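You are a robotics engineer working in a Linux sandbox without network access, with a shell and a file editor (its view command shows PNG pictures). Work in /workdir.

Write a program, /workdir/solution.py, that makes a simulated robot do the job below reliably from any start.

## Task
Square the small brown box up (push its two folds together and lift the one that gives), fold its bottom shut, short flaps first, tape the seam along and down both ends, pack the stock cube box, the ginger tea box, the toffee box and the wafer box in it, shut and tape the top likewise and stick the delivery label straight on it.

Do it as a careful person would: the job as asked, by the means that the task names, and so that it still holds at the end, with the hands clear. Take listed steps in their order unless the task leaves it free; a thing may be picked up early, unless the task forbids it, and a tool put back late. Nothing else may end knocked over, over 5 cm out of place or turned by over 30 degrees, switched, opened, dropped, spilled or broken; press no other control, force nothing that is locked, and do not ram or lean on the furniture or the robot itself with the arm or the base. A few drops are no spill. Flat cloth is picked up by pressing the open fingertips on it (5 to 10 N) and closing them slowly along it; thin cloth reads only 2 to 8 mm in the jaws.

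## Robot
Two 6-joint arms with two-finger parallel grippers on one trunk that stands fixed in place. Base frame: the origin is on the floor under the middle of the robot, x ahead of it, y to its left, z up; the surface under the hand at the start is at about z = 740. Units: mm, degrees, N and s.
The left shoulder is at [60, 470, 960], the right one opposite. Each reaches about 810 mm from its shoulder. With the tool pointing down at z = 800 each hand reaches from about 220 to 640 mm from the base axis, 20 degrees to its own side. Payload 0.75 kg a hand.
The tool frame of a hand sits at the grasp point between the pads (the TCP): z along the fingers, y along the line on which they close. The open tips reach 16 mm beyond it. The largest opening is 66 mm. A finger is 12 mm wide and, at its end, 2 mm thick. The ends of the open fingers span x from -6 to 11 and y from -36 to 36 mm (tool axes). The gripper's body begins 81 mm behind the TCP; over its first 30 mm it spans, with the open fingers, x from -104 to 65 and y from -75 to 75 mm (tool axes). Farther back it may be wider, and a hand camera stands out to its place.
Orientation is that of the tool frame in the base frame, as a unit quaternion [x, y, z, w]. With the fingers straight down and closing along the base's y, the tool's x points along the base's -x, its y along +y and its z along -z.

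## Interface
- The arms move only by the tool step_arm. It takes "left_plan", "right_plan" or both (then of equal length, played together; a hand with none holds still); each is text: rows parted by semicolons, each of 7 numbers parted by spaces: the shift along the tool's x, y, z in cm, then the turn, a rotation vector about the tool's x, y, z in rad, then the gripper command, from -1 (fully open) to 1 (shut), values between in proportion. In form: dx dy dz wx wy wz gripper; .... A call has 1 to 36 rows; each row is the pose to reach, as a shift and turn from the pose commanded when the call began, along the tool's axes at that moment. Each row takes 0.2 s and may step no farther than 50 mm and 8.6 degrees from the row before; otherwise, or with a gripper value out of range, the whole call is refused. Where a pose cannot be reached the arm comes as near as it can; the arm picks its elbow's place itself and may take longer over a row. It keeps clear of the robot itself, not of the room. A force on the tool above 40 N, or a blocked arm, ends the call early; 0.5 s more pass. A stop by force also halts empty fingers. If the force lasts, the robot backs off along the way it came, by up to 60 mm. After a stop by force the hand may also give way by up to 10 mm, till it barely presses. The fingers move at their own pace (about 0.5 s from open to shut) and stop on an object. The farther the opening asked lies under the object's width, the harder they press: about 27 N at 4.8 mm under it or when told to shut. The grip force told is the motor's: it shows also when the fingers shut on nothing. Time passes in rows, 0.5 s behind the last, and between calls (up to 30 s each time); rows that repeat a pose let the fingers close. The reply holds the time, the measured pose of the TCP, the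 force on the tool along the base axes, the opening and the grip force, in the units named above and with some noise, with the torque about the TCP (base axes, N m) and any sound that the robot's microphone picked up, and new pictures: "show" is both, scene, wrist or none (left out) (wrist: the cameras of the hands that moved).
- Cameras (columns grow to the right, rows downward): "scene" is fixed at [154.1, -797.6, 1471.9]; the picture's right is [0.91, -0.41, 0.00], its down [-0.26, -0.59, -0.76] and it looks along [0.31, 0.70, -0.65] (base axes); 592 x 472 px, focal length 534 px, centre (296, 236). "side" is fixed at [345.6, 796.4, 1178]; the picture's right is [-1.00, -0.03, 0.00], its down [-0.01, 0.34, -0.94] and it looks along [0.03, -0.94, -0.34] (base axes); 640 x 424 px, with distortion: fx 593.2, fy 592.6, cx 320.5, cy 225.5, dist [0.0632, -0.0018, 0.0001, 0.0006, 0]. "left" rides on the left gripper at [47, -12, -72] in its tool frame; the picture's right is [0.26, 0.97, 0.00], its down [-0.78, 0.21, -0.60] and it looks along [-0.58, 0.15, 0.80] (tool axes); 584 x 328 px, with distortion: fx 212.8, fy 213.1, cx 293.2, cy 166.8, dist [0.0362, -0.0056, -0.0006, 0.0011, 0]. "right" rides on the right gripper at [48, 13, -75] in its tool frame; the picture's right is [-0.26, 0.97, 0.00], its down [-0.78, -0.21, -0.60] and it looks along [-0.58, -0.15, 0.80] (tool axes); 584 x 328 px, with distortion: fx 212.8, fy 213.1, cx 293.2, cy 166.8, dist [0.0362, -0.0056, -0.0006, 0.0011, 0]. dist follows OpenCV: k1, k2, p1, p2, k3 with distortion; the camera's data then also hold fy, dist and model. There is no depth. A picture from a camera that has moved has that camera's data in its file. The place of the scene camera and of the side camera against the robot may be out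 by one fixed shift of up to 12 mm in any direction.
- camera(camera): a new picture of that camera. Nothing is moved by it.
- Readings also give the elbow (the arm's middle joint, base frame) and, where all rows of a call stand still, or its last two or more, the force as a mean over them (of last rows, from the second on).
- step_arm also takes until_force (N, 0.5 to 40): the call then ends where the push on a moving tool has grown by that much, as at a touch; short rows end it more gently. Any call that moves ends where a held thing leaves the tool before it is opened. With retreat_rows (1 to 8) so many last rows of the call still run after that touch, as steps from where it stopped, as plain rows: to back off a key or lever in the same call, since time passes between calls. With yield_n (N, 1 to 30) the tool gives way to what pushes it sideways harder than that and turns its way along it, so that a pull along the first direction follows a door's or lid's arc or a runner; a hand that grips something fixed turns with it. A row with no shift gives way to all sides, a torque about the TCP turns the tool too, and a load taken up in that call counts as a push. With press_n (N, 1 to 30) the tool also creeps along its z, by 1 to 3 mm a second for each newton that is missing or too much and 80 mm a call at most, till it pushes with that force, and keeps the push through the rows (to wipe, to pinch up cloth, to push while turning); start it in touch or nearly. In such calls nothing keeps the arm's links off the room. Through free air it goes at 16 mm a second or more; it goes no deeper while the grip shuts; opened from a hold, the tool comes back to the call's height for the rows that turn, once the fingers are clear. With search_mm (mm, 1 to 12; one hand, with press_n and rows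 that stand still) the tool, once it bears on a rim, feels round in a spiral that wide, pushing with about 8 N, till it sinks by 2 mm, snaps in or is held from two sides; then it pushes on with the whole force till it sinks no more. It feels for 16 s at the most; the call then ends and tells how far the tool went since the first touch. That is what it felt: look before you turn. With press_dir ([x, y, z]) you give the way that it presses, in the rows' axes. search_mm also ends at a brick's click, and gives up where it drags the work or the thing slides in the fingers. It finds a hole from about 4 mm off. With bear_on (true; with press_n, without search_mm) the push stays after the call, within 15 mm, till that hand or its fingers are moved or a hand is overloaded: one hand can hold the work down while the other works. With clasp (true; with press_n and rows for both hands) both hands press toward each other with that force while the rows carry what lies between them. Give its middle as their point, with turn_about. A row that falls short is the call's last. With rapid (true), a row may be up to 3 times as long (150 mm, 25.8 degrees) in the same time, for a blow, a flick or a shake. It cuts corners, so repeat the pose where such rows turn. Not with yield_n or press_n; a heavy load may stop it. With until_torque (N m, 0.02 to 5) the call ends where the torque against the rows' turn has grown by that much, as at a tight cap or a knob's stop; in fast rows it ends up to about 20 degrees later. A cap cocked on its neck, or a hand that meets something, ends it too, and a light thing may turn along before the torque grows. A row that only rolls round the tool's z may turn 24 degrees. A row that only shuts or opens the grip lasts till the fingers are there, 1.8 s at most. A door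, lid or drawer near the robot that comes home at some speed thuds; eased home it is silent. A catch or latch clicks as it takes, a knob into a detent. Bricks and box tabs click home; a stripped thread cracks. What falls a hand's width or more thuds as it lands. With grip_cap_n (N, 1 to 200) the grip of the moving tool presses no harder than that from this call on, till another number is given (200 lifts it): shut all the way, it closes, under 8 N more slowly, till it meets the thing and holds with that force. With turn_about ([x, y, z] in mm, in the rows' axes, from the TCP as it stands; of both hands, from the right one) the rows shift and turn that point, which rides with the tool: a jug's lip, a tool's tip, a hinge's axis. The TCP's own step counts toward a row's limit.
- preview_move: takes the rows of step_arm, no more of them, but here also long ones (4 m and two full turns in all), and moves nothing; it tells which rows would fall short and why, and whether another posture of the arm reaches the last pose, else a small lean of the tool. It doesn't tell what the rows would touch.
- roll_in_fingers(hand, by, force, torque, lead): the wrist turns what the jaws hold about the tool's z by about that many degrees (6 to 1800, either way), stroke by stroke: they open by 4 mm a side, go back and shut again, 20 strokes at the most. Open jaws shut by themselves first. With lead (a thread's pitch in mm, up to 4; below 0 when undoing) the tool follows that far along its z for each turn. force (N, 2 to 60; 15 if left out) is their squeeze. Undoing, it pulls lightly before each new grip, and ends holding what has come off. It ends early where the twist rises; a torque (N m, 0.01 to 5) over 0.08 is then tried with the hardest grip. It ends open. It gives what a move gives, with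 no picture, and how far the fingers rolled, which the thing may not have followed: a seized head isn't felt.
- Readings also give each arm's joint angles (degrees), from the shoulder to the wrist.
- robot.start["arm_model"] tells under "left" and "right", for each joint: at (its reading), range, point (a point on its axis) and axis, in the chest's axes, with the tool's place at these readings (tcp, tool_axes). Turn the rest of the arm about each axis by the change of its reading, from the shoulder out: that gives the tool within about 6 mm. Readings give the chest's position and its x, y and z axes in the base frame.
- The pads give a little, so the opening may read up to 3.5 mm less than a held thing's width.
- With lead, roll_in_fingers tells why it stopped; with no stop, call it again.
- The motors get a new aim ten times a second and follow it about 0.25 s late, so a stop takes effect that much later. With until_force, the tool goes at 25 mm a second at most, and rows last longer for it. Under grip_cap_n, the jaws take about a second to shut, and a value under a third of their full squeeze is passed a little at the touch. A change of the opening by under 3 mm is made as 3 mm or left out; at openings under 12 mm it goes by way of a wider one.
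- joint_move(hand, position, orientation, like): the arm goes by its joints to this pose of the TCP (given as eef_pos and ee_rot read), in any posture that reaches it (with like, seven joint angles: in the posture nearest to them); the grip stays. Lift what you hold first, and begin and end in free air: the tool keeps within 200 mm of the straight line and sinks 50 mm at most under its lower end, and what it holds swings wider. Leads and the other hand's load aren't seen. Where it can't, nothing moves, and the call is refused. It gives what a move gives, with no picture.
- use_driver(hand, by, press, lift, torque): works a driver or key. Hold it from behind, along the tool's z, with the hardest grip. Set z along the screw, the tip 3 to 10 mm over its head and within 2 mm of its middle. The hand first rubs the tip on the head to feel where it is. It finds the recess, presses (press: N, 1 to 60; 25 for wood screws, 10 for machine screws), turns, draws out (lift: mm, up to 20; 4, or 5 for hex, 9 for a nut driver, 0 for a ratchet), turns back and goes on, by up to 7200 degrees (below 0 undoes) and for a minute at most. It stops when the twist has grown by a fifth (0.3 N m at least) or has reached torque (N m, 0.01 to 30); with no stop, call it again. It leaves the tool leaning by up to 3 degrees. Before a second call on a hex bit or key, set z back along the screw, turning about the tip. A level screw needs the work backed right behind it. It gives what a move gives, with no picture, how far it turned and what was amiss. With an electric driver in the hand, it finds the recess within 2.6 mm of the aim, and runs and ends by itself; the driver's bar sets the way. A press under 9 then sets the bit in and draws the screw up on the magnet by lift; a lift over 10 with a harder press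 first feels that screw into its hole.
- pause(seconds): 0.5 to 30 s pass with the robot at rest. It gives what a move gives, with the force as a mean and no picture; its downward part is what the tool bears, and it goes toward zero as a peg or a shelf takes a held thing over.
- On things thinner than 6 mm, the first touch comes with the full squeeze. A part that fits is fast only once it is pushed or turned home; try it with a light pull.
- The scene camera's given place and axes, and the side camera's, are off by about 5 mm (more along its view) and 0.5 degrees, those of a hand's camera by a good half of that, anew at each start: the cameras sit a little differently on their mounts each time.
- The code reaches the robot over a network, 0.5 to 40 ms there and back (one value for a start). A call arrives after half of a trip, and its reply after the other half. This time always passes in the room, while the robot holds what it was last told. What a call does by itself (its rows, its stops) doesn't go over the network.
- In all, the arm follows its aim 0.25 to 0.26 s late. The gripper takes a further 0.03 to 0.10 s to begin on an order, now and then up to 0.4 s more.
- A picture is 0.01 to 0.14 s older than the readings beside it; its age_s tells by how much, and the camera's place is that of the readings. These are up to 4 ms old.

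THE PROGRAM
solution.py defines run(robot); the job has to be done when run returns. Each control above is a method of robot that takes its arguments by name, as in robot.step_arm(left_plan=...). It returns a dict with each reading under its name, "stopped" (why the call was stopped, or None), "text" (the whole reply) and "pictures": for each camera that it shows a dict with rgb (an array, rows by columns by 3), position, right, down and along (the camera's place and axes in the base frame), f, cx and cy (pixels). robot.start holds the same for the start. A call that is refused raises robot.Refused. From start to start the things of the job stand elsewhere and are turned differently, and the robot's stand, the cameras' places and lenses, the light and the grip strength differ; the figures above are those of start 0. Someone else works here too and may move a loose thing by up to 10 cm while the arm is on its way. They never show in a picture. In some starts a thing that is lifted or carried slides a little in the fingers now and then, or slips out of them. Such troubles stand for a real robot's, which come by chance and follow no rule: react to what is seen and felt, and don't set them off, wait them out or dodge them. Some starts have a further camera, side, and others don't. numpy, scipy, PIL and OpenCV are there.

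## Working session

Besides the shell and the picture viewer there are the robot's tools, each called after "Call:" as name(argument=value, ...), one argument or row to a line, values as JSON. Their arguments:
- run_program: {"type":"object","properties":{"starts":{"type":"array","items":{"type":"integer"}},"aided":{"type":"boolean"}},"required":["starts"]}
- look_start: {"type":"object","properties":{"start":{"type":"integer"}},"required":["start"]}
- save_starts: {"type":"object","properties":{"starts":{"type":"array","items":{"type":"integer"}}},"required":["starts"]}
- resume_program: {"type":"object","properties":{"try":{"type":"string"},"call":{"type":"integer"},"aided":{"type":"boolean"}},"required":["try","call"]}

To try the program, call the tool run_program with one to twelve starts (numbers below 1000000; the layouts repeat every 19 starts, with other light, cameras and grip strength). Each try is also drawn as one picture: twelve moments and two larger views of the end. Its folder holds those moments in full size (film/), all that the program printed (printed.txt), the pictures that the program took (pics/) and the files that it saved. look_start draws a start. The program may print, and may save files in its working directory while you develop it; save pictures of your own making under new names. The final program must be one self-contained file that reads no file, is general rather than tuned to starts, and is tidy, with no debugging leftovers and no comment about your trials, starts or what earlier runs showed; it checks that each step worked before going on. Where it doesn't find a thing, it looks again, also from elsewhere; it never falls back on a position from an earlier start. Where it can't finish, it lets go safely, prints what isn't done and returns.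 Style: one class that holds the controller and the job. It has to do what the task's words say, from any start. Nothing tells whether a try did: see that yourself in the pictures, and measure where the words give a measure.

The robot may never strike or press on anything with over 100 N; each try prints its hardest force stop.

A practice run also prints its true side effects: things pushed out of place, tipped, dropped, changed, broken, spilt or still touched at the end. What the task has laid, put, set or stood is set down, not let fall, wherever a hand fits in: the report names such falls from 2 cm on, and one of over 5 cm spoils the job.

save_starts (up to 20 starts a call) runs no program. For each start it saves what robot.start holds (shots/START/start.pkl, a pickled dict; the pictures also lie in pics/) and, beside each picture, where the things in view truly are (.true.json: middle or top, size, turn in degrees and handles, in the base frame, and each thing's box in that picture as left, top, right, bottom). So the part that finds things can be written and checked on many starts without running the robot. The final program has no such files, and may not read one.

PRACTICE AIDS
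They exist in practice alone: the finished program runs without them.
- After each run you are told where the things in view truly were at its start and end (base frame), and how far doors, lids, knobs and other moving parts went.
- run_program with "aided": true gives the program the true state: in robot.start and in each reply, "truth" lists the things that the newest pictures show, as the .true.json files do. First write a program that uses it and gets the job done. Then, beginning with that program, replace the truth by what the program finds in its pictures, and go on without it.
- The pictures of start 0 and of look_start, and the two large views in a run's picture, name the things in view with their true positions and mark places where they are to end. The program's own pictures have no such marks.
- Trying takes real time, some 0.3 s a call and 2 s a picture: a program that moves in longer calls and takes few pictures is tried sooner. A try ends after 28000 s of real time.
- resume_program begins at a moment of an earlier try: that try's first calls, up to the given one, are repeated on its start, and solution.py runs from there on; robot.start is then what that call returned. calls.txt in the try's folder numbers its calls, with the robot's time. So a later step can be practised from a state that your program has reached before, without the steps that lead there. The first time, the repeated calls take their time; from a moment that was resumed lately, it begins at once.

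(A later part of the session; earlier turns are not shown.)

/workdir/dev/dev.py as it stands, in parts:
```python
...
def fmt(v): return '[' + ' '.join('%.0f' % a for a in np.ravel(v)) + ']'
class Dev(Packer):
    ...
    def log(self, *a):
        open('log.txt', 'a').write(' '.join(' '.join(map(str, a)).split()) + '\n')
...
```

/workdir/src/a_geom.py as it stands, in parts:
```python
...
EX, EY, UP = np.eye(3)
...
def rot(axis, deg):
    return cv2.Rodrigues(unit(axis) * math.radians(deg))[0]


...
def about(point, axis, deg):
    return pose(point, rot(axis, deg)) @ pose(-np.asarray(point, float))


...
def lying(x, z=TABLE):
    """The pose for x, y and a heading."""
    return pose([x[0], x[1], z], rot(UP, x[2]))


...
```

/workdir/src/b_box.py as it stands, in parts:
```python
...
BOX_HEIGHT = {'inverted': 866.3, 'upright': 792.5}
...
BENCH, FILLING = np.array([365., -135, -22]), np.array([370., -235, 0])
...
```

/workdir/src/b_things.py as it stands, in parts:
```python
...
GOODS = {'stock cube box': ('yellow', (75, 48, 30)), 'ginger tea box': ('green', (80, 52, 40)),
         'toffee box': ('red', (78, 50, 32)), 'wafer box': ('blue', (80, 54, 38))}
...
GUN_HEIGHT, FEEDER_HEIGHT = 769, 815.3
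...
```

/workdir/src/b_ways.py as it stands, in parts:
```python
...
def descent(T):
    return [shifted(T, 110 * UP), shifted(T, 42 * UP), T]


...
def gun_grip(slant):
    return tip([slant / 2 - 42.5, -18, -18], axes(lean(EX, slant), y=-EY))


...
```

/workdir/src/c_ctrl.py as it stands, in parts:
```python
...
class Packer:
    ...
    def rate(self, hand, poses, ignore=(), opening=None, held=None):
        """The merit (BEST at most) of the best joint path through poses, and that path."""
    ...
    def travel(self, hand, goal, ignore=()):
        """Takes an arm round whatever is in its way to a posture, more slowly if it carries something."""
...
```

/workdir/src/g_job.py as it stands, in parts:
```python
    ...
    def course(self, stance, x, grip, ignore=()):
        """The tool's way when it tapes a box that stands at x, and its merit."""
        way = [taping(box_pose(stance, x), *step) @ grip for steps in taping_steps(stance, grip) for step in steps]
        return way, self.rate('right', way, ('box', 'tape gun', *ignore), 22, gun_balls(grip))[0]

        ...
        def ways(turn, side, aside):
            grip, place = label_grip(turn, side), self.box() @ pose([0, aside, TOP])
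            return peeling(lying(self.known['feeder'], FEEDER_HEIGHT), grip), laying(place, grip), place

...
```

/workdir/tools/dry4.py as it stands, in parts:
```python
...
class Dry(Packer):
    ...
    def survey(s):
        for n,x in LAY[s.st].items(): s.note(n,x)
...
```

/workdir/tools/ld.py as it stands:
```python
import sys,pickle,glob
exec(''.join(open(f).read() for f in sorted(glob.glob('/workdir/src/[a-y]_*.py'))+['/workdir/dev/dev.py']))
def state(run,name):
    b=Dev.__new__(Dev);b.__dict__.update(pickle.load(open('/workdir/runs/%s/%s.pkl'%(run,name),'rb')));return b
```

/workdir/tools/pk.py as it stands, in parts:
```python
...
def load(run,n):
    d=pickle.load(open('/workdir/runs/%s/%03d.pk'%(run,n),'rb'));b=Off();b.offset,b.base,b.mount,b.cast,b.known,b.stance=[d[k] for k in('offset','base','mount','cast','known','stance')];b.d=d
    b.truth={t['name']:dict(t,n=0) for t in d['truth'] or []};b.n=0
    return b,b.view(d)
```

Call:
run_program(
  starts=[7,21,25,30,35,27],
  aided=true,
)

```text
start 7: the program ran to its end; ended at 571 s after 201 calls; force stops 0; side effects: none; picture: runs/060_start7/film.png
truly, at the start (base frame, mm): small brown box middle [319.0, -153.0, 742.0], turned -80.0 degrees; stock cube box middle [330.0, 60.0, 755.0], turned -93.0 degrees; small brown box inside top [275.0, -161.0, 818.0], turned -80.0 degrees; ginger tea box middle [304.0, 259.0, 760.0], turned 74.0 degrees; toffee box middle [448.0, 64.0, 756.0], turned -40.0 degrees; wafer box middle [456.0, 219.0, 759.0], turned 21.0 degrees; delivery label middle [598.0, 136.0, 815.0], turned -113.0 degrees; small brown box left wall middle [313.0, -118.0, 748.0], turned to 2.0 degrees (shut 90.0, open 0.0); small brown box left top flap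 middle [397.0, -103.0, 748.0], turned to 0.0 degrees (shut 90.0, open 0.0); small brown box left bottom flap middle [229.0, -133.0, 748.0], turned to 0.0 degrees (shut 90.0, open 0.0); small brown box front top flap middle [407.0, -137.0, 742.0], turned to 0.0 degrees (shut 90.0, open 0.0); small brown box front bottom flap middle [232.0, -169.0, 742.0], turned to 0.0 degrees (shut 90.0, open 0.0); small brown box back wall middle [346.0, -300.0, 751.0], turned to 178.0 degrees (shut 90.0, open 0.0); small brown box back top flap middle [433.0, -285.0, 751.0], turned to 0.0 degrees (shut 90.0, open 0.0); label feeder middle [622.0, 126.0, 777.0], turned -113.0 degrees; small brown box back bottom flap middle [258.0, -316.0, 751.0], turned to 0.0 degrees (shut 90.0, open 0.0)
truly, at the end (base frame, mm): small brown box middle [386.0, -68.0, 866.0], turned 156.0 degrees; stock cube box middle [331.0, 55.0, 755.0], turned -93.0 degrees; small brown box inside top [354.0, -138.0, 911.0], turned 156.0 degrees; ginger tea box middle [304.0, 259.0, 760.0], turned 74.0 degrees; toffee box middle [448.0, 64.0, 756.0], turned -40.0 degrees; wafer box middle [456.0, 219.0, 759.0], turned 21.0 degrees; delivery label middle [598.0, 136.0, 815.0], turned -113.0 degrees; small brown box front bottom flap middle [374.0, -96.0, 940.0], turned to 52.7 degrees (shut 90.0, open 0.0); small brown box right bottom flap middle [286.0, -107.0, 915.0], turned to 87.8 degrees (shut 90.0, open 0.0); small brown box back bottom flap middle [333.0, -179.0, 941.0], turned to 52.2 degrees (shut 90.0, open 0.0); small brown box left bottom flap middle [421.0, -167.0, 915.0], turned to 87.8 degrees (shut 90.0, open 0.0); small brown box right wall middle [251.0, -91.0, 866.0], turned to 89.0 degrees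 (shut 90.0, open 0.0); small brown box back wall middle [320.0, -207.0, 866.0], turned to 91.0 degrees (shut 90.0, open 0.0); small brown box left wall middle [455.0, -184.0, 866.0], turned to 89.0 degrees (shut 90.0, open 0.0); red tape gun middle [787.0, -517.0, 799.0], turned 124.0 degrees; small brown box front top flap middle [386.0, -68.0, 778.0], turned to 0.7 degrees (shut 90.0, open 0.0)
truly, parts that move: small brown box left wall turns from 90 (shut) to 0 (open) degrees: 2 at the start, 2 to 92.2 on the way, 89 at the end; small brown box left top flap turns from 90 (shut) to 0 (open) degrees: 0 at the start, 0 to 0 on the way, -0 at the end; small brown box left bottom flap turns from 90 (shut) to 0 (open) degrees: 0 at the start, 0 to 128.3 on the way, 87.8 at the end; small brown box front top flap turns from 90 (shut) to 0 (open) degrees: 0 at the start, -0.2 to 1.7 on the way, 0.7 at the end; small brown box front bottom flap turns from 90 (shut) to 0 (open) degrees: 0 at the start, -1.6 to 90.3 on the way, 52.7 at the end; small brown box back wall turns from 90 (shut) to 0 (open) degrees: 178 at the start, 87.8 to 178 on the way, 91 at the end; small brown box back top flap turns from 90 (shut) to 0 (open) degrees: 0 at the start, -1.5 to 2 on the way, 0.2 at the end; small brown box back bottom flap turns from 90 (shut) to 0 (open) degrees: 0 at the start, -4.3 to 90.3 on the way, 52.2 at the end
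Could not shut and tape its bottom: the tape gun keeps slipping.
Could not shut and tape its bottom: a move ended early: stopped in row 36 (right hand): the arm was blocked; the commanded pose is now the measured one.
Could not let go: a move ended early: stopped in row 5 (right hand): the arm was blocked; the commanded pose is now the measured one.
Could not shut and tape its bottom: a move ended early: stopped in row 6 (right hand): the arm was blocked (hand on something outside); the commanded pose is now the measured one.
Could not let go: a move ended early: stopped in row 7 (right hand): the arm was blocked; the commanded pose is now the measured one.
Not done: shut and tape its bottom, turn it over, pack the first of the goods, pack the second of the goods, pack the third of the goods, pack the last of the goods, shut and tape the top, stick the label on, clear the hands.

start 21: the program ran to its end; ended at 243 s after 90 calls; force stops 0; side effects: none; picture: runs/060_start21/film.png
truly, at the start (base frame, mm): small brown box middle [386.0, -202.0, 742.0], turned -112.0 degrees; stock cube box middle [398.0, -23.0, 755.0], turned -160.0 degrees; small brown box inside top [344.0, -186.0, 818.0], turned -112.0 degrees; ginger tea box middle [384.0, 144.0, 760.0], turned -175.0 degrees; toffee box middle [347.0, 271.0, 756.0], turned 96.0 degrees; wafer box middle [610.0, -57.0, 759.0], turned -71.0 degrees; delivery label middle [572.0, 94.0, 815.0], turned -84.0 degrees; small brown box back top flap middle [412.0, -374.0, 751.0], turned to 0.0 degrees (shut 90.0, open 0.0); small brown box back wall middle [330.0, -341.0, 751.0], turned to 178.0 degrees (shut 90.0, open 0.0); small brown box front top flap middle [468.0, -235.0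, 742.0], turned to 0.0 degrees (shut 90.0, open 0.0); small brown box left top flap middle [478.0, -201.0, 748.0], turned to 0.0 degrees (shut 90.0, open 0.0); small brown box left wall middle [399.0, -170.0, 748.0], turned to 2.0 degrees (shut 90.0, open 0.0); small brown box back bottom flap middle [247.0, -308.0, 751.0], turned to 0.0 degrees (shut 90.0, open 0.0); small brown box right bottom flap middle [238.0, -342.0, 744.0], turned to -0.0 degrees (shut 90.0, open 0.0); red tape gun middle [401.0, -591.0, 769.0], turned 5.0 degrees; small brown box front bottom flap middle [303.0, -169.0, 742.0], turned to 0.0 degrees (shut 90.0, open 0.0)
truly, at the end (base frame, mm): small brown box middle [393.0, -220.0, 742.0], turned -106.0 degrees; stock cube box middle [265.0, 38.0, 755.0], turned 16.0 degrees; small brown box inside top [350.0, -208.0, 818.0], turned -106.0 degrees; ginger tea box middle [384.0, 144.0, 760.0], turned -175.0 degrees; toffee box middle [347.0, 271.0, 756.0], turned 96.0 degrees; wafer box middle [610.0, -57.0, 759.0], turned -71.0 degrees; delivery label middle [572.0, 94.0, 815.0], turned -84.0 degrees; small brown box right bottom flap middle [262.0, -375.0, 744.0], turned to -0.0 degrees (shut 90.0, open 0.0); small brown box back wall middle [353.0, -364.0, 751.0], turned to 178.0 degrees (shut 90.0, open 0.0); small brown box back bottom flap middle [268.0, -340.0, 751.0], turned to 0.0 degrees (shut 90.0, open 0.0); red tape gun middle [401.0, -591.0, 769.0], turned 5.0 degrees; small brown box back top flap middle [439.0, -388.0, 751.0], turned to 0.0 degrees (shut 90.0, open 0.0); small brown box front bottom flap middle [308.0, -196.0, 742.0], turned to 0.1 degrees (shut 90.0, open 0.0); small brown box front top flap middle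 [479.0, -244.0, 742.0], turned to 0.0 degrees (shut 90.0, open 0.0); small brown box left wall middle [403.0, -186.0, 748.0], turned to 2.0 degrees (shut 90.0, open 0.0); small brown box left bottom flap middle [321.0, -163.0, 748.0], turned to 0.0 degrees (shut 90.0, open 0.0)
truly, parts that move: small brown box back top flap turns from 90 (shut) to 0 (open) degrees: 0 at the start, 0 to 0 on the way, 0 at the end; small brown box back wall turns from 90 (shut) to 0 (open) degrees: 178 at the start, 178 to 178 on the way, 178 at the end; small brown box front top flap turns from 90 (shut) to 0 (open) degrees: 0 at the start, 0 to 0 on the way, 0 at the end; small brown box left top flap turns from 90 (shut) to 0 (open) degrees: 0 at the start, 0 to 0 on the way, 0 at the end; small brown box left wall turns from 90 (shut) to 0 (open) degrees: 2 at the start, 2 to 2 on the way, 2 at the end; small brown box back bottom flap turns from 90 (shut) to 0 (open) degrees: 0 at the start, 0 to 0 on the way, 0 at the end; small brown box right bottom flap turns from 90 (shut) to 0 (open) degrees: -0 at the start, -0 to -0 on the way, -0 at the end; small brown box front bottom flap turns from 90 (shut) to 0 (open) degrees: 0 at the start, 0 to 0.1 on the way, 0.1 at the end
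Could not square the box: the left hand cannot get at its work.
Could not square the box: the left hand cannot get at its work.
Could not square the box: the left hand cannot get at its work.
Not done: square the box, stand it up, shut and tape its bottom, turn it over, pack the first of the goods, pack the second of the goods, pack the third of the goods, pack the last of the goods, shut and tape the top, stick the label on, clear the hands.

start 25: the program ran to its end; ended at 551 s after 206 calls; force stops 1, the hardest at 46 N; side effects: none; picture: runs/060_start25/film.png
truly, at the start (base frame, mm): small brown box middle [356.0, -196.0, 742.0], turned -115.0 degrees; stock cube box middle [252.0, 14.0, 755.0], turned 0.0 degrees; small brown box inside top [316.0, -177.0, 818.0], turned -115.0 degrees; ginger tea box middle [346.0, 242.0, 760.0], turned 15.0 degrees; toffee box middle [355.0, -10.0, 756.0], turned -8.0 degrees; wafer box middle [325.0, 135.0, 759.0], turned 126.0 degrees; delivery label middle [493.0, 44.0, 815.0], turned -73.0 degrees; label feeder middle [518.0, 51.0, 777.0], turned -73.0 degrees; small brown box left bottom flap middle [294.0, -128.0, 748.0], turned to 0.0 degrees (shut 90.0, open 0.0); small brown box back top flap middle [374.0, -370.0, 751.0], turned to 0.0 degrees (shut 90.0, open 0.0); small brown box back wall middle [293.0, -332.0, 751.0], turned to 178.0 degrees (shut 90.0, open 0.0); small brown box right top flap middle [356.0, -400.0, 744.0], turned to -0.0 degrees (shut 90.0, open 0.0); small brown box front top flap middle [437.0, -234.0, 742.0], turned to 0.0 degrees (shut 90.0, open 0.0); small brown box left top flap middle [448.0, -200.0, 748.0], turned to 0.0 degrees (shut 90.0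, open 0.0); small brown box right wall middle [278.0, -364.0, 744.0], turned to 2.0 degrees (shut 90.0, open 0.0); small brown box left wall middle [371.0, -164.0, 748.0], turned to 2.0 degrees (shut 90.0, open 0.0)
truly, at the end (base frame, mm): small brown box middle [356.0, -196.0, 742.0], turned -115.0 degrees; stock cube box middle [487.0, 203.0, 755.0], turned 15.0 degrees; small brown box inside top [316.0, -178.0, 818.0], turned -115.0 degrees; ginger tea box middle [346.0, 242.0, 760.0], turned 15.0 degrees; toffee box middle [261.0, 43.0, 756.0], turned -166.0 degrees; wafer box middle [325.0, 135.0, 759.0], turned 126.0 degrees; delivery label middle [493.0, 44.0, 815.0], turned -73.0 degrees; small brown box right top flap middle [355.0, -400.0, 744.0], turned to -0.0 degrees (shut 90.0, open 0.0); small brown box right wall middle [278.0, -364.0, 744.0], turned to 2.0 degrees (shut 90.0, open 0.0); small brown box back top flap middle [374.0, -370.0, 751.0], turned to 0.0 degrees (shut 90.0, open 0.0); small brown box back wall middle [293.0, -332.0, 751.0], turned to 178.0 degrees (shut 90.0, open 0.0); red tape gun middle [394.0, -576.0, 769.0], turned 27.0 degrees; small brown box back bottom flap middle [213.0, -295.0, 751.0], turned to 0.0 degrees (shut 90.0, open 0.0); small brown box front top flap middle [437.0, -234.0, 742.0], turned to 0.0 degrees (shut 90.0, open 0.0)
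truly, parts that move: small brown box left bottom flap turns from 90 (shut) to 0 (open) degrees: 0 at the start, 0 to 0 on the way, 0 at the end; small brown box back top flap turns from 90 (shut) to 0 (open) degrees: 0 at the start, 0 to 0 on the way, 0 at the end; small brown box back wall turns from 90 (shut) to 0 (open) degrees: 178 at the start, 178 to 178 on the way, 178 at the end; small brown box right top flap turns from 90 (shut) to 0 (open) degrees: -0 at the start, -0 to -0 on the way, -0 at the end; small brown box front top flap turns from 90 (shut) to 0 (open) degrees: 0 at the start, 0 to 0 on the way, 0 at the end; small brown box left top flap turns from 90 (shut) to 0 (open) degrees: 0 at the start, 0 to 0 on the way, 0 at the end; small brown box right wall turns from 90 (shut) to 0 (open) degrees: 2 at the start, 2 to 2 on the way, 2 at the end; small brown box left wall turns from 90 (shut) to 0 (open) degrees: 2 at the start, 2 to 2 on the way, 2 at the end
Could not find the things: the pictures of the flat box do not agree.
Could not find the things: the pictures of the flat box do not agree.
Could not square the box: a move ended early: stopped in row 11 (right hand): the force on the tool passed its limit at 46 N (the readings are from after the stop); the commanded pose is now the measured one.
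Could not square the box: the left hand cannot get at its work.
Could not square the box: the left hand cannot get at its work.
Not done: square the box, stand it up, shut and tape its bottom, turn it over, pack the first of the goods, pack the second of the goods, pack the third of the goods, pack the last of the goods, shut and tape the top, stick the label on, clear the hands.

start 30: the program ran to its end; ended at 743 s after 255 calls; force stops 0; side effects: order gun is still touched; picture: runs/060_start30/film.png
truly, at the start (base frame, mm): small brown box middle [399.0, -94.0, 742.0], turned -107.0 degrees; stock cube box middle [231.0, 85.0, 755.0], turned 1.0 degrees; small brown box inside top [356.0, -81.0, 818.0], turned -107.0 degrees; ginger tea box middle [359.0, 99.0, 760.0], turned 164.0 degrees; toffee box middle [330.0, 294.0, 756.0], turned -62.0 degrees; wafer box middle [295.0, 193.0, 759.0], turned -5.0 degrees; delivery label middle [482.0, 155.0, 815.0], turned -61.0 degrees; label feeder middle [505.0, 167.0, 777.0], turned -61.0 degrees; small brown box front bottom flap middle [314.0, -68.0, 742.0], turned to 0.0 degrees (shut 90.0, open 0.0); small brown box left bottom flap middle [328.0, -36.0, 748.0], turned to 0.0 degrees (shut 90.0, open 0.0); small brown box back bottom flap middle [270.0, -211.0, 751.0], turned to 0.0 degrees (shut 90.0, open 0.0); small brown box left wall middle [409.0, -61.0, 748.0], turned to 2.0 degrees (shut 90.0, open 0.0); small brown box back wall middle [355.0, -237.0, 751.0], turned to 178.0 degrees (shut 90.0, open 0.0); small brown box right bottom flap middle [263.0, -246.0, 744.0], turned to -0.0 degrees (shut 90.0, open 0.0); small brown box right wall middle [344.0, -271.0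, 744.0], turned to 2.0 degrees (shut 90.0, open 0.0); small brown box front top flap middle [484.0, -121.0, 742.0], turned to 0.0 degrees (shut 90.0, open 0.0)
truly, at the end (base frame, mm): small brown box middle [335.0, -72.0, 866.0], turned 171.0 degrees; stock cube box middle [231.0, 85.0, 755.0], turned 1.0 degrees; small brown box inside top [323.0, -148.0, 911.0], turned 171.0 degrees; ginger tea box middle [443.0, 285.0, 760.0], turned -164.0 degrees; toffee box middle [330.0, 294.0, 756.0], turned -62.0 degrees; wafer box middle [295.0, 193.0, 759.0], turned -5.0 degrees; delivery label middle [482.0, 155.0, 815.0], turned -61.0 degrees; red tape gun middle [590.0, -216.0, 875.0], turned 172.0 degrees; small brown box front bottom flap middle [329.0, -110.0, 917.0], turned to 90.3 degrees (shut 90.0, open 0.0); small brown box right bottom flap middle [250.0, -137.0, 913.0], turned to 90.0 degrees (shut 90.0, open 0.0); small brown box back bottom flap middle [317.0, -186.0, 917.0], turned to 90.2 degrees (shut 90.0, open 0.0); small brown box left bottom flap middle [396.0, -160.0, 913.0], turned to 90.0 degrees (shut 90.0, open 0.0); leaflet middle [759.0, -271.0, 873.0], turned -84.0 degrees; small brown box right wall middle [212.0, -131.0, 866.0], turned to 89.8 degrees (shut 90.0, open 0.0); small brown box left wall middle [433.0, -166.0, 866.0], turned to 89.8 degrees (shut 90.0, open 0.0); small brown box back wall middle [311.0, -224.0, 866.0], turned to 90.2 degrees (shut 90.0, open 0.0)
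truly, parts that move: small brown box front bottom flap turns from 90 (shut) to 0 (open) degrees: 0 at the start, -1.5 to 90.3 on the way, 90.3 at the end; small brown box left bottom flap turns from 90 (shut) to 0 (open) degrees: 0 at the start, 0 to 123.6 on the way, 90 at the end; small brown box back bottom flap turns from 90 (shut) to 0 (open) degrees: 0 at the start, -10.8 to 90.3 on the way, 90.2 at the end; small brown box left wall turns from 90 (shut) to 0 (open) degrees: 2 at the start, 2 to 91.5 on the way, 89.8 at the end; small brown box back wall turns from 90 (shut) to 0 (open) degrees: 178 at the start, 88.5 to 178 on the way, 90.2 at the end; small brown box right bottom flap turns from 90 (shut) to 0 (open) degrees: -0 at the start, -0 to 120.8 on the way, 90 at the end; small brown box right wall turns from 90 (shut) to 0 (open) degrees: 2 at the start, 2 to 91.5 on the way, 89.8 at the end; small brown box front top flap turns from 90 (shut) to 0 (open) degrees: 0 at the start, -0.3 to 2.4 on the way, 0.5 at the end
Could not shut and tape its bottom: the tape has gaps.
Could not shut and tape its bottom: the tape has gaps.
Could not shut and tape its bottom: a move ended early: stopped in row 6 (right hand): the arm was blocked; the commanded pose is now the measured one.
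Could not let go: a move ended early: stopped in row 6 (right hand): the arm was blocked; the commanded pose is now the measured one.
Not done: shut and tape its bottom, turn it over, pack the first of the goods, pack the second of the goods, pack the third of the goods, pack the last of the goods, shut and tape the top, stick the label on, clear the hands.

start 35: the program ran to its end; ended at 372 s after 143 calls; force stops 0; side effects: order tea on the floor; order tea was dropped, not set down; picture: runs/060_start35/film.png
truly, at the start (base frame, mm): small brown box middle [385.0, -172.0, 742.0], turned -81.0 degrees; stock cube box middle [573.0, -48.0, 755.0], turned -34.0 degrees; small brown box inside top [341.0, -179.0, 818.0], turned -81.0 degrees; ginger tea box middle [416.0, 97.0, 760.0], turned -3.0 degrees; toffee box middle [485.0, 173.0, 756.0], turned -11.0 degrees; wafer box middle [441.0, 8.0, 759.0], turned 174.0 degrees; delivery label middle [642.0, 94.0, 815.0], turned -89.0 degrees; small brown box back wall middle [408.0, -320.0, 751.0], turned to 178.0 degrees (shut 90.0, open 0.0); small brown box right wall middle [414.0, -355.0, 744.0], turned to 2.0 degrees (shut 90.0, open 0.0); small brown box back top flap middle [496.0, -306.0, 751.0], turned to 0.0 degrees (shut 90.0, open 0.0); small brown box back bottom flap middle [321.0, -334.0, 751.0], turned to 0.0 degrees (shut 90.0, open 0.0); small brown box right top flap middle [498.0, -341.0, 744.0], turned to -0.0 degrees (shut 90.0, open 0.0); small brown box right bottom flap middle [330.0, -368.0, 744.0], turned to -0.0 degrees (shut 90.0, open 0.0); small brown box left wall middle [379.0, -137.0, 748.0], turned to 2.0 degrees (shut 90.0, open 0.0); small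 brown box front top flap middle [472.0, -158.0, 742.0], turned to 0.0 degrees (shut 90.0, open 0.0); small brown box front bottom flap middle [297.0, -186.0, 742.0], turned to 0.0 degrees (shut 90.0, open 0.0)
truly, at the end (base frame, mm): small brown box middle [390.0, -153.0, 742.0], turned -84.0 degrees; stock cube box middle [573.0, -48.0, 755.0], turned -34.0 degrees; small brown box inside top [346.0, -158.0, 818.0], turned -84.0 degrees; ginger tea box middle [462.0, 10.0, 26.0], turned 143.0 degrees; toffee box middle [485.0, 173.0, 756.0], turned -11.0 degrees; wafer box middle [357.0, 162.0, 759.0], turned -164.0 degrees; delivery label middle [642.0, 94.0, 815.0], turned -89.0 degrees; small brown box right bottom flap middle [326.0, -347.0, 744.0], turned to 0.0 degrees (shut 90.0, open 0.0); small brown box back bottom flap middle [318.0, -312.0, 751.0], turned to 0.0 degrees (shut 90.0, open 0.0); small brown box right wall middle [411.0, -337.0, 744.0], turned to 2.0 degrees (shut 90.0, open 0.0); small brown box back wall middle [407.0, -302.0, 751.0], turned to 178.0 degrees (shut 90.0, open 0.0); small brown box right top flap middle [495.0, -328.0, 744.0], turned to 0.0 degrees (shut 90.0, open 0.0); small brown box back top flap middle [495.0, -292.0, 751.0], turned to 0.0 degrees (shut 90.0, open 0.0); small brown box front bottom flap middle [302.0, -163.0, 742.0], turned to -0.0 degrees (shut 90.0, open 0.0)
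truly, parts that move: small brown box back wall turns from 90 (shut) to 0 (open) degrees: 178 at the start, 178 to 178 on the way, 178 at the end; small brown box right wall turns from 90 (shut) to 0 (open) degrees: 2 at the start, 2 to 2 on the way, 2 at the end; small brown box back top flap turns from 90 (shut) to 0 (open) degrees: 0 at the start, 0 to 0 on the way, 0 at the end; small brown box back bottom flap turns from 90 (shut) to 0 (open) degrees: 0 at the start, 0 to 0 on the way, 0 at the end; small brown box right top flap turns from 90 (shut) to 0 (open) degrees: -0 at the start, -0 to -0 on the way, 0 at the end; small brown box right bottom flap turns from 90 (shut) to 0 (open) degrees: -0 at the start, -0 to -0 on the way, 0 at the end; small brown box left wall turns from 90 (shut) to 0 (open) degrees: 2 at the start, 2 to 2 on the way, 2 at the end; small brown box front top flap turns from 90 (shut) to 0 (open) degrees: 0 at the start, 0 to 0 on the way, -0 at the end
Could not square the box: a move ended early: stopped in row 7 (left hand): the held thing left the tool; the commanded pose is now the measured one.
Could not stand it up: the fingers missed the flap.
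Could not stand it up: the fingers missed the flap.
Could not stand it up: the fingers missed the flap.
Not done: stand it up, shut and tape its bottom, turn it over, pack the first of the goods, pack the second of the goods, pack the third of the goods, pack the last of the goods, shut and tape the top, stick the label on, clear the hands.

start 27: the program ran to its end; ended at 1441 s after 541 calls; force stops 1, the hardest at 43 N; side effects: none; picture: runs/060_start27/film.png
truly, at the start (base frame, mm): small brown box middle [414.0, -150.0, 742.0], turned -74.0 degrees; stock cube box middle [296.0, 34.0, 755.0], turned 16.0 degrees; small brown box inside top [371.0, -163.0, 818.0], turned -74.0 degrees; ginger tea box middle [241.0, 159.0, 760.0], turned -3.0 degrees; toffee box middle [415.0, 35.0, 756.0], turned -84.0 degrees; wafer box middle [404.0, 218.0, 759.0], turned 154.0 degrees; delivery label middle [540.0, 58.0, 815.0], turned -55.0 degrees; small brown box back bottom flap middle [371.0, -319.0, 751.0], turned to 0.0 degrees (shut 90.0, open 0.0); small brown box back wall middle [456.0, -294.0, 751.0], turned to 178.0 degrees (shut 90.0, open 0.0); small brown box front bottom flap middle [328.0, -175.0, 742.0], turned to 0.0 degrees (shut 90.0, open 0.0); small brown box left bottom flap middle [322.0, -140.0, 748.0], turned to 0.0 degrees (shut 90.0, open 0.0); small brown box left wall middle [404.0, -116.0, 748.0], turned to 2.0 degrees (shut 90.0, open 0.0); small brown box right bottom flap middle [384.0, -351.0, 744.0], turned to -0.0 degrees (shut 90.0, open 0.0); small brown box right wall middle [466.0, -328.0, 744.0], turned to 2.0 degrees (shut 90.0, open 0.0); small brown box back top flap middle [541.0, -269.0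, 751.0], turned to 0.0 degrees (shut 90.0, open 0.0); small brown box front top flap middle [499.0, -125.0, 742.0], turned to 0.0 degrees (shut 90.0, open 0.0)
truly, at the end (base frame, mm): small brown box middle [417.0, -17.0, 792.0], turned -25.0 degrees; stock cube box middle [354.0, -28.0, 762.0], turned -25.0 degrees; small brown box inside top [385.0, -87.0, 748.0], turned -25.0 degrees; ginger tea box middle [411.0, -151.0, 767.0], turned -22.0 degrees; toffee box middle [325.0, -106.0, 763.0], turned 154.0 degrees; wafer box middle [439.0, -73.0, 766.0], turned -24.0 degrees; delivery label middle [540.0, 58.0, 815.0], turned -55.0 degrees; small brown box back top flap middle [352.0, -160.0, 881.0], turned to -4.4 degrees (shut 90.0, open 0.0); red tape gun middle [443.0, -523.0, 769.0], turned -3.0 degrees; small brown box back wall middle [353.0, -157.0, 792.0], turned to 90.2 degrees (shut 90.0, open 0.0); small brown box right top flap middle [455.0, -120.0, 856.0], turned to 64.0 degrees (shut 90.0, open 0.0)
truly, parts that move: small brown box back bottom flap turns from 90 (shut) to 0 (open) degrees: 0 at the start, -10.3 to 90.3 on the way, 90.1 at the end; small brown box back wall turns from 90 (shut) to 0 (open) degrees: 178 at the start, 90.1 to 178 on the way, 90.2 at the end; small brown box front bottom flap turns from 90 (shut) to 0 (open) degrees: 0 at the start, -1.5 to 90.3 on the way, 90.1 at the end; small brown box left bottom flap turns from 90 (shut) to 0 (open) degrees: 0 at the start, 0 to 125.7 on the way, 89.8 at the end; small brown box left wall turns from 90 (shut) to 0 (open) degrees: 2 at the start, 2 to 89.9 on the way, 89.8 at the end; small brown box right bottom flap turns from 90 (shut) to 0 (open) degrees: -0 at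 the start, -0 to 123.1 on the way, 89.8 at the end; small brown box right wall turns from 90 (shut) to 0 (open) degrees: 2 at the start, 2 to 89.9 on the way, 89.8 at the end; small brown box back top flap turns from 90 (shut) to 0 (open) degrees: 0 at the start, -24.5 to 1.3 on the way, -4.4 at the end
Could not shut and tape its bottom: a move is out of reach.
Could not shut and tape its bottom: the tape has gaps.
Could not pack the third of the goods: a move ended early: stopped in row 2 (left hand): the held thing left the tool; the commanded pose is now the measured one.
Could not shut and tape the top: a move ended early: it was out of reach.
Could not shut and tape the top: a move ended early: it was out of reach.
Could not shut and tape the top: a move ended early: stopped in row 17 (right hand): the force on the tool passed its limit at 43 N (the readings are from after the stop); the commanded pose is now the measured one.
Not done: shut and tape the top, stick the label on, clear the hands.
```

```bash
cd /workdir; grep -E "MARK|TROUBLE" runs/060_start7/log.txt | cut -c1-60 | tr '\n' ';'; ./lg 060_start7 116 190 'SAW|see/fit|settle|travel.*\| *$' | sed -E 's/ [a-z_]+\/([a-z_]+\/)?([a-z_]+[:\/])/ \2/' | cut -c1-135 | head -40
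```

```text
MARK 0 call 0 t=0;MARK 1 call 45 t=122;MARK 2 call 64 t=178;MARK 3 call 75 t=211;TROUBLE 167 shut and tape its bottom Trouble('the tape gun k;TROUBLE 193 shut and tape its bottom Trouble('a move ended e;TROUBLE 196 let go Trouble('a move ended early: stopped in r;TROUBLE 198 shut and tape its bottom Trouble('a move ended e;TROUBLE 200 let go Trouble('a move ended early: stopped in r;MARK 4 call 201 t=571;117 shut:1528 | L [341 -122 936] e[3 -5 25] F[1 -1 14] | fbf 90
118 shut:1530 | R [362 -232 1023] e[-1 1 -4] F[0 0 -2] | btf 0 | small [386 -67 866] y156 t90
127 take:1177 | R [479 -501 809] e[-1 -2 1] F[1 0 2] w43.9
fit 129 take/unmoved:1179 [ 511.8 -467. 20.6] hits [128] of [163] doubt 0.1
130 take:1180 | R [479 -500 766] e[0 -1 0] F[1 -1 2] w43.9
131 take/jaws:1181 | R [479 -500 765] e[0 -1 -1] F[0 1 3] w21.8 g22
132 take_gun:1557 | R [506 -549 898] e[0 1 -2] F[0 0 -7] w21.8 | red t [536 -523 891] y36 t55
133 reach/travel:906 | R [702 -467 1135] e[1 0 -4] F[0 -1 -2] w21.8 | red t [737 -448 1148] y17 t9
134 reach/travel:906 | R [750 -336 1120] e[2 1 -6] F[1 0 -2] w21.8 | red t [749 -304 1093] y81 t112
135 reach/travel:906 | R [634 -255 1020] e[0 -2 -4] F[1 1 -3] w21.8 | red t [615 -241 980] y119 t108
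fit 136 gun_in_hand:1559 [ 7.7 -5. -30.3] hits [36] of [75] doubt 0.9
137 put/reach/travel:906 | R [591 -655 1434] e[7 2 -7] F[1 -1 -7] w21.8 | red t [622 -637 1447] y17 t72
138 put/reach/travel:906 | R [581 -572 1131] e[0 1 -2] F[0 0 -3] w21.8 | red t [624 -566 1138] y14 t55
139 put/reach/travel:906 | R [506 -552 902] e[0 -2 2] F[0 0 0] w21.8 | red t [527 -517 885] y62 t70
140 put:1194 | R [479 -510 791] e[-1 -3 -1] F[4 -2 -5] w21.8 | red t [512 -485 794] y21 t12
142 put:1196 | R [479 -501 767] e[0 -2 1] F[2 0 -3] w21.8 | red t [510 -475 770] y20 t1
143 put/jaws:1198 | R [477 -501 765] e[-2 -1 -1] F[2 0 0] w43.9 g0
144 put:1199 | R [477 -499 874] e[-2 1 -2] F[-1 0 -3] w43.9
150 take:1177 | R [480 -501 808] e[0 -2 0] F[0 -1 2] w43.9
fit 152 take/unmoved:1179 [ 512.6 -468.5 19.7] hits [139] of [164] doubt 0.1
153 take:1180 | R [478 -501 765] e[-2 -1 -1] F[-1 1 2] w43.9
154 take/jaws:1181 | R [478 -501 764] e[-2 -1 -1] F[0 0 4] w21.8 g21
155 take_gun:1557 | R [506 -552 897] e[-1 -1 -3] F[0 0 -7] w21.8 | red t [536 -524 887] y39 t57
156 reach/travel:906 | R [698 -685 1014] e[-2 -1 -4] F[-7 3 -5] w21.8 | red t [717 -666 978] y26 t69
157 reach/travel:906 | R [680 -315 1097] e[0 0 -5] F[2 -1 -2] w21.8 | red t [667 -291 1060] y109 t114
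158 reach/travel:906 | R [635 -254 1022] e[0 0 -4] F[0 -1 -2] w21.8 | red t [614 -242 980] y127 t104
fit 159 gun_in_hand:1559 [ 5.9 -2.9 -23.8] hits [31] of [77] doubt 1.1
160 put/reach/travel:906 | R [660 -596 1445] e[7 2 -9] F[1 0 -5] w21.8 | red t [674 -573 1473] y40 t79
161 put/reach/travel:906 | R [569 -500 1164] e[1 1 -4] F[0 0 -3] w21.8 | red t [611 -486 1171] y23 t54
162 put/reach/travel:906 | R [506 -551 904] e[0 0 4] F[0 0 1] w21.8 | red t [528 -515 884] y61 t70
163 put:1194 | R [479 -509 791] e[-1 -2 -1] F[5 -2 -5] w21.8 | red t [514 -484 793] y20 t12
165 put:1196 | R [480 -501 767] e[0 -1 1] F[1 0 -1] w21.8 | red t [514 -474 770] y20 t1
166 put/jaws:1198 | R [479 -500 765] e[-1 0 0] F[2 0 0] w43.9 g0
167 put:1199 | R [480 -499 874] e[0 1 -2] F[0 -1 -3] w43.9
TROUBLE 167 shut and tape its bottom Trouble('the tape gun keeps slipping') ['seal:1614', 'tape:1572']
169 let_go:1693 | L [331 -87 1002] e[1 -1 -5] F[3 -7 0] | bbf 52 fbf 53 rbf 87 | small [385 -65 866] y156 t90
175 shut:1528 | L [337 -117 934] e[4 -5 24] F[1 -2 14] | fbf 90 rbf 90 | small [386 -68 866] y156 t90
183 take:1177 | R [483 -500 808] e[-1 -2 0] F[1 0 2] w43.9
fit 185 take/unmoved:1179 [ 517.2 -467.4 19.2] hits [133] of [159] doubt 0.1
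186 take:1180 | R [484 -498 766] e[0 0 0] F[2 -1 2] w43.9
```

```bash
cd /workdir && cat > /tmp/g.py <<'E'
import sys; sys.argv=['x']
exec(open('/workdir/tools/dry4.py').read().split("if __name__")[0])
b=Dry(7);b.survey()
for st in BOX_HEIGHT:
  for sl in (15,7):
    w,m=b.course(st,BENCH,gun_grip(sl),GOODS)
    for p in b.ways('right',w):print(st,sl,'%.0f'%m,*[fmt(np.degrees(q)[3:]) for q in p[::len(p)//11]])
for L in (7,13,9,5,18):
  b=Dry(L);b.survey();x=b.known['tape gun'];G=lying(x,GUN_HEIGHT);g=gun_grip(15);o=[]
  for aside in (40,60,80):
    w=descent(G@g)+[G@about([148,-57,-29],rot(UP,-aside)@EY,a)@g for a in (25,50,75)]
    m,p=b.rate('right',w,('box','tape gun','table'),44);o.append('%d m%.0f %s'%(aside,m,p is not None and fmt(np.degrees(p[-1])[3:])))
  print(L,*o)
E
python3 /tmp/g.py
```

```text
inverted 15 20 [-97 -75 133] [-93 -73 122] [-97 -67 114] [-94 -54 89] [-84 -38 83] [-69 -15 63] [-28 -8 17] [20 -9 -35] [60 -28 -87] [66 -54 -108] [58 -64 -104] [52 -49 -86] [54 -35 -77]
inverted 7 25 [-88 -70 124] [-83 -69 114] [-87 -64 104] [-81 -55 77] [-66 -42 66] [-42 -23 36] [-6 -17 -8] [32 -23 -56] [50 -46 -92] [46 -60 -100] [38 -52 -76] [39 -38 -65]
upright 15 16 [-94 -74 123] [-90 -73 113] [-92 -66 102] [-85 -54 73] [-67 -42 60] [-34 -26 26] [1 -25 -14] [39 -39 -63] [57 -62 -91] [56 -66 -99] [47 -57 -79] [35 -52 -53]
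upright 7 16 [-84 -70 114] [-80 -71 103] [-83 -68 106] [-80 -62 80] [-70 -57 60] [-53 -50 47] [-33 -40 27] [-3 -35 -11] [28 -44 -53] [43 -63 -82] [47 -67 -94] [38 -60 -81] [24 -59 -51] [33 -48 -55]
7 40 m-999 False 60 m-999 False 80 m-999 False
13 40 m-999 False 60 m-999 False 80 m-999 False
9 40 m-999 False 60 m-999 False 80 m-999 False
5 40 m-999 False 60 m-27 [29 122 142] 80 m1 [37 103 118]
18 40 m-999 False 60 m-999 False 80 m-999 False
```

```bash
cd /workdir && cat > lg <<'E'
#!/bin/bash
# lg run from to [regex to drop]
awk -v a=$2 -v b=$3 '{n=($1=="fit"||$1==">"||$1=="TROUBLE")?$2:($1!~/^[0-9]+$/)?m:$1; m=n; if(n+0>=a&&n+0<=b)print}' /workdir/runs/$1/log.txt | grep -Ev "${4:-travel.*\| *$}" | sed -E 's/ t=[0-9]+//; s/\/move//; s/^([0-9]+ |fit [0-9]+ )([a-z_]+\/)*([a-z_]+\/[a-z_]+:)/\1\3/; s/ w66.0| w65.9| w66.1| w0.0| w0.1//g; s/ \| *$//; s/ \|//g; s/-0([] ])/0\1/g; s/; the commanded.*//; s/a move ended early: //'
E
cat > tr <<'E'
#!/bin/bash
for d in /workdir/runs/$1_*; do echo "${d##*start}: $(grep TROUBLE $d/log.txt | sed -E "s/TROUBLE //; s/ [a-z ]*(Trouble|RuntimeError|Refused)\(./ /; s/a move ended early: (stopped in )?//; s/(; the comm| \(the read).*'\)//; s/[][',]//g" | tr '\n' ';') g$(grep -oE " g[0-9]+" $d/log.txt | tr -d ' g' | sort -n | tail -1)"; done
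E
chmod +x tr; mv tr trs; ./lg 060_start7 189 198 'SAW|fit' | cut -c1-170; ./lg 060_start30 244 255 'SAW|fit' | cut -c1-170; python3 - <<'E'
import pickle,numpy as np,glob
for r,a in (('060_start7',190),('060_start30',246)):
  for f in sorted(glob.glob('runs/%s/*.pk'%r)):
    if int(f[-6:-3])>a:d=pickle.load(open(f,'rb'));print(f[-6:-3],np.degrees(d['q']['right']).round())
d=pickle.load(open('shots/7/start.pkl','rb'));print([j['range'] for j in d['arm_model']['right']['joints']])
E
```

```text
189 reach/travel:906 R [641 -621 986] e[-2 -1 -3] F[-5 1 -4] w21.8 red t [677 -611 960] y-2 t51
190 reach/travel:906 R [764 -394 1105] e[0 1 -5] F[0 1 -3] w21.8 red t [773 -363 1079] y69 t108
191 reach/travel:906 R [635 -251 1019] e[-1 1 -5] F[0 0 -4] w21.8 red t [619 -234 980] y114 t110
193 reach/travel:906 R [771 -502 1081] e[10 -1 -56] F[3 0 -3] w21.8 red t [786 -469 1062] y44 t60
> 193 stopped in row 36 (right hand): the arm was blocked
TROUBLE 193 shut and tape its bottom Trouble('stopped in row 36 (right hand): the arm was blocked
195 let_go:1693 L [329 -80 1036] e[2 0 30] F[3 -5 0] fbf 53 rbf 88
196 let_go:1693 R [765 -505 1052] e[37 -4 -93] F[-6 0 -2] w21.8 red t [775 -469 1035] y50 t56
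> 196 stopped in row 5 (right hand): the arm was blocked
TROUBLE 196 let go Trouble('stopped in row 5 (right hand): the arm was blocked
198 see/travel:1077 R [755 -469 1057] e[428 -209 -224] F[-6 0 -5] red t [754 -423 975] y86 t71
> 198 stopped in row 6 (right hand): the arm was blocked (hand on something outside)
TROUBLE 198 shut and tape its bottom Trouble('stopped in row 6 (right hand): the arm was blocked (hand on something outside)
244 take/jaws:1181 R [307 -518 765] e[-1 -1 -2] F[-1 -1 5] w21.8 g33
245 tape/take_gun:1557 R [333 -570 931] e[0 0 -3] F[0 0 -7] w21.8 red t [371 -545 918] y12 t50
246 reach/travel:906 R [628 -510 1292] e[0 4 -4] F[-6 1 -8] w21.8 red t [634 -499 1341] y-41 t72
247 reach/travel:906 R [716 -260 1160] e[1 1 -5] F[-9 -1 -4] w21.8 red t [687 -225 1134] y136 t109
248 reach/travel:906 R [649 -191 1022] e[-1 1 -5] F[-10 -1 -3] w21.8 red t [619 -183 987] y172 t90
250 tape/roll:1563 R [642 -192 968] e[0 2 -4] F[1 -1 -2] w21.8 phi 142 t90 roller [128 7 22] fk [135 1 9] box [-6 -1 0]
251 tape/roll:1563 R [623 -196 914] e[5 -6 -58] F[-6 -1 -2] w21.8 small [335 -72 866] y171 t90 phi 145 t88 roller [107 0 -24] fk [112 -7 -35] box [-22 -1 0]
> 251 heard: rip
> 251 stopped in row 6 (right hand): the arm was blocked
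TROUBLE 251 shut and tape its bottom Trouble('stopped in row 6 (right hand): the arm was blocked
253 let_go:1693 L [300 -114 1039] e[0 -1 32] F[1 -6 0]
254 let_go:1693 R [621 -222 907] e[1 23 -52] F[-2 1 -3] w21.8 red t [590 -216 875] y172 t88
> 254 stopped in row 6 (right hand): the arm was blocked
TROUBLE 254 let go Trouble('stopped in row 6 (right hand): the arm was blocked
MARK 4 call 255
192 [  4.  42.  66. -99. -73. 127.]
194 [ -2.  39.  46.  -2.  35. 100.]
197 [ -2.  39.  49.  -1.  36. 100.]
199 [ 0. 37. 52.  1. 36. 98.]
201 [ -3.  36.  51.  -8.  44. 102.]
249 [  8.  58.  36. -92. -77. 137.]
252 [  8.  58.  56. -89. -76. 120.]
255 [  5.  58.  58. -90. -78. 120.]Traceback (most recent call last):
  File "<stdin>", line 5, in <module>
KeyError: 'joints'
```

```bash
cd /workdir && python3 - <<'E'
import pickle,numpy as np,glob
d=pickle.load(open('runs/060_start30/m4.pkl','rb'));print(d['reading']['text'][:1500].replace('\n',' / '))
d=pickle.load(open('shots/7/start.pkl','rb'));print(str(d['arm_model']['right'])[:600])
E
grep -hE "^>" runs/060_*/log.txt | cut -d' ' -f3- | sed -E 's/[0-9]+/N/g' | cut -c1-230| sort | uniq -c | sort -rn | grep -v "rip"; ./lt 060_start30 100 243 | grep -E "phi|HUE" | sed 's/ g33//; s/ fk .*box/ box/' | cut -c1-100
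```

```text
clock: 742.6 / left_eef_pos: [291.5, -115.6, 1040.5] / left_ee_rot: [0.47, 0.753, -0.231, 0.399] / left_contact_force: [0.6, -0.8, -0.2] / left_wrist_torque: [0.13, -0.01, 0.06] / left_width: 66.0 / left_grasp_force: 0.1 / left_joint angles: [70.6, 23.3, 0.0, 77.6, -16.3, 25.6, 17.8] / left_elbow: [117.1, 307.2, 1211.9] / right_eef_pos: [632.1, -222.7, 915.2] / right_ee_rot: [-0.179, 0.717, 0.635, 0.225] / right_contact_force: [-1.7, 0.6, -2.8] / right_wrist_torque: [0.1, -0.18, 0.07] / right_width: 21.8 / right_grasp_force: 32.9 / right_joint angles: [5.1, 58.2, 0.0, 58.2, -90.0, -78.2, 120.4] / right_elbow: [345.0, -444.0, 1067.0] / right joints allow a turn about the tool's z of: [50.0, -290.0] / chest position: [-0.1, 0.1, 960.0] / chest axes: [[1.0, 0.0, -0.0001], [0.0, 1.0, 0.0], [0.0001, 0.0, 1.0]] / stops so far: 2 / stopped in row 6 (right hand): the arm was blocked; the commanded pose is now the measured one
{'at': [51.82, 16.2, 0.0, 72.89, -0.05, 91.71, 51.71], 'range': [[-175.0, 175.0], [-104.0, 70.0], [0.0, 0.0], [2.0, 178.0], [-175.0, 175.0], [-105.0, 126.0], [-175.0, 175.0]], 'point': [[60.0, -470.0, -48.1], [60.0, -470.0, 0.0], [60.0, -470.0, 0.0], [147.1, -359.3, 271.5], [270.7, -202.1, 274.7], [332.5, -123.5, 276.2], [331.7, -124.7, 171.5]], 'axis': [[0.0, 0.0, 1.0], [-0.786, 0.6182, 0.0], [0.0, 0.0, 0.0], [-0.786, 0.6182, 0.0], [0.6181, 0.7859, 0.0159], [-0.786, 0.6182, -0.0008], [-0.008, -0.0114, -0.9999]], 'slides': [False, False, False, False, False, False, False], 'tcp': [331.0, -125.
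      5 stopped in row N (right hand): the arm was blocked; the commanded pose is now the measured one
      5 heard: snap
      2 stopped in row N (right hand): the force on the tool passed its limit at N N (the readings are from after the stop); the commanded pose is now the measured one
      2 stopped in row N (left hand): the held thing left the tool; the commanded pose is now the measured one
      2 right hand out of reach, approached as far as the arm can: row N (row N: the arm can't take that pose from this posture; short by N.N mm and N.N degrees)
      2 heard: thud
      1 stopped in row N (right hand): the arm was blocked (hand on something outside); the commanded pose is now the measured one
143 tape/roll:1563 F[0 -2 -2] w21.8 phi 142 t90 [125 2 22] box [-7 -3 0]
144 tape/roll:1563 F[12 -1 -6] w21.8 small [358 -49 866] y157 t90 phi 141 t90 [112 -1 16] box [-14 -
145 tape/roll:1563 F[5 -2 -7] w21.8 phi 139 t90 [113 -1 50] box [-14 -3 0] < rip
146 tape/roll:1563 F[0 1 -6] w21.8 phi 136 t90 [104 1 84] box [-14 -3 0] < rip
147 tape/roll:1563 F[6 1 -5] w21.8 phi 113 t90 [95 3 77] box [-14 -3 0]
148 tape/roll:1563 F[5 1 -1] w21.8 phi 103 t90 [41 3 65] box [-14 -3 0] < rip
150 tape/roll:1563 F[5 1 0] w21.8 phi 104 t91 [-103 -2 66] box [-14 -3 0] < rip, rip, rip, rip
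151 tape/roll:1563 F[1 -5 -3] w21.8 phi 53 t90 [-141 -6 56] box [-14 -3 0] < rip
152 tape/roll:1563 F[1 -3 -3] w21.8 phi 19 t90 [-140 -4 50] box [-14 -3 0]
153 tape/roll:1563 F[-6 5 -7] w22.1 small [356 -61 866] y164 t90 phi 21 t90 [-133 -10 38] box [-2 -1
154 tape/roll:1563 F[-5 2 -1] w21.8 phi 21 t90 [-132 -8 5] box [-2 -14 0]
155 tape/roll:1563 F[-4 5 -4] w22.1 phi 60 t88 [-140 -13 -2] box [-2 -14 0] < snap
156 tape/roll:1563 F[0 0 -7] w22.1 phi 60 t88 [-169 -15 40] box [-2 -14 0]
HUE 1 [30 40 40 38 39 37]
HUE 0 [0 0 0 0 0 0 8 19 17 11 8 8 11 15 22 30 40 46 54 59]
HUE 0 [0 0 0 0 0 0 0 0 0 0 -4 9 22 35 49 56 60 58 58 0]
196 tape/roll:1563 F[0 1 -3] w21.8 phi 143 t88 [125 -1 21] box [-8 -2 0]
197 tape/roll:1563 F[12 -1 -6] w21.8 small [351 -60 866] y164 t90 phi 140 t88 [113 -3 11] box [-13 -
198 tape/roll:1563 F[5 -1 -7] w21.8 phi 140 t88 [112 -4 47] box [-14 -2 0] < rip, rip
199 tape/roll:1563 F[2 1 -6] w21.8 phi 136 t88 [103 -1 82] box [-14 -2 0]
200 tape/roll:1563 F[6 2 -4] w21.8 phi 112 t87 [95 1 74] box [-14 -2 0]
201 tape/roll:1563 F[5 1 2] w21.8 phi 103 t88 [40 1 65] box [-14 -2 0] < rip, rip
203 tape/roll:1563 F[5 2 2] w21.8 phi 104 t89 [-106 -3 66] box [-14 -2 0] < rip, rip, rip, rip
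204 tape/roll:1563 F[2 0 -3] w21.8 phi 59 t89 [-143 -8 55] box [-14 -2 0] < rip
205 tape/roll:1563 F[0 -1 -3] w21.8 phi 19 t89 [-141 -7 45] box [-14 -2 0]
206 tape/roll:1563 F[-6 4 -6] w22.1 small [350 -74 866] y171 t90 phi 21 t90 [-132 -15 37] box [-1 -1
207 tape/roll:1563 F[-5 1 -1] w22.1 phi 21 t90 [-131 -14 4] box [0 -15 0]
208 tape/roll:1563 F[-4 5 -3] w22.1 phi 61 t87 [-140 -20 -2] box [0 -15 0] < snap
209 tape/roll:1563 F[0 1 -8] w22.1 phi 60 t87 [-171 -23 38] box [0 -15 0]
HUE 1 [27 29 29 30 31 31]
HUE 0 [0 0 0 0 -2 -5 -5 -1 3 8 15 21 29 36 44 50 55 61 64 67]
HUE 0 [0 0 0 0 0 0 0 0 -39 -32 -22 -9 5 19 32 44 55 61 63 0]
```

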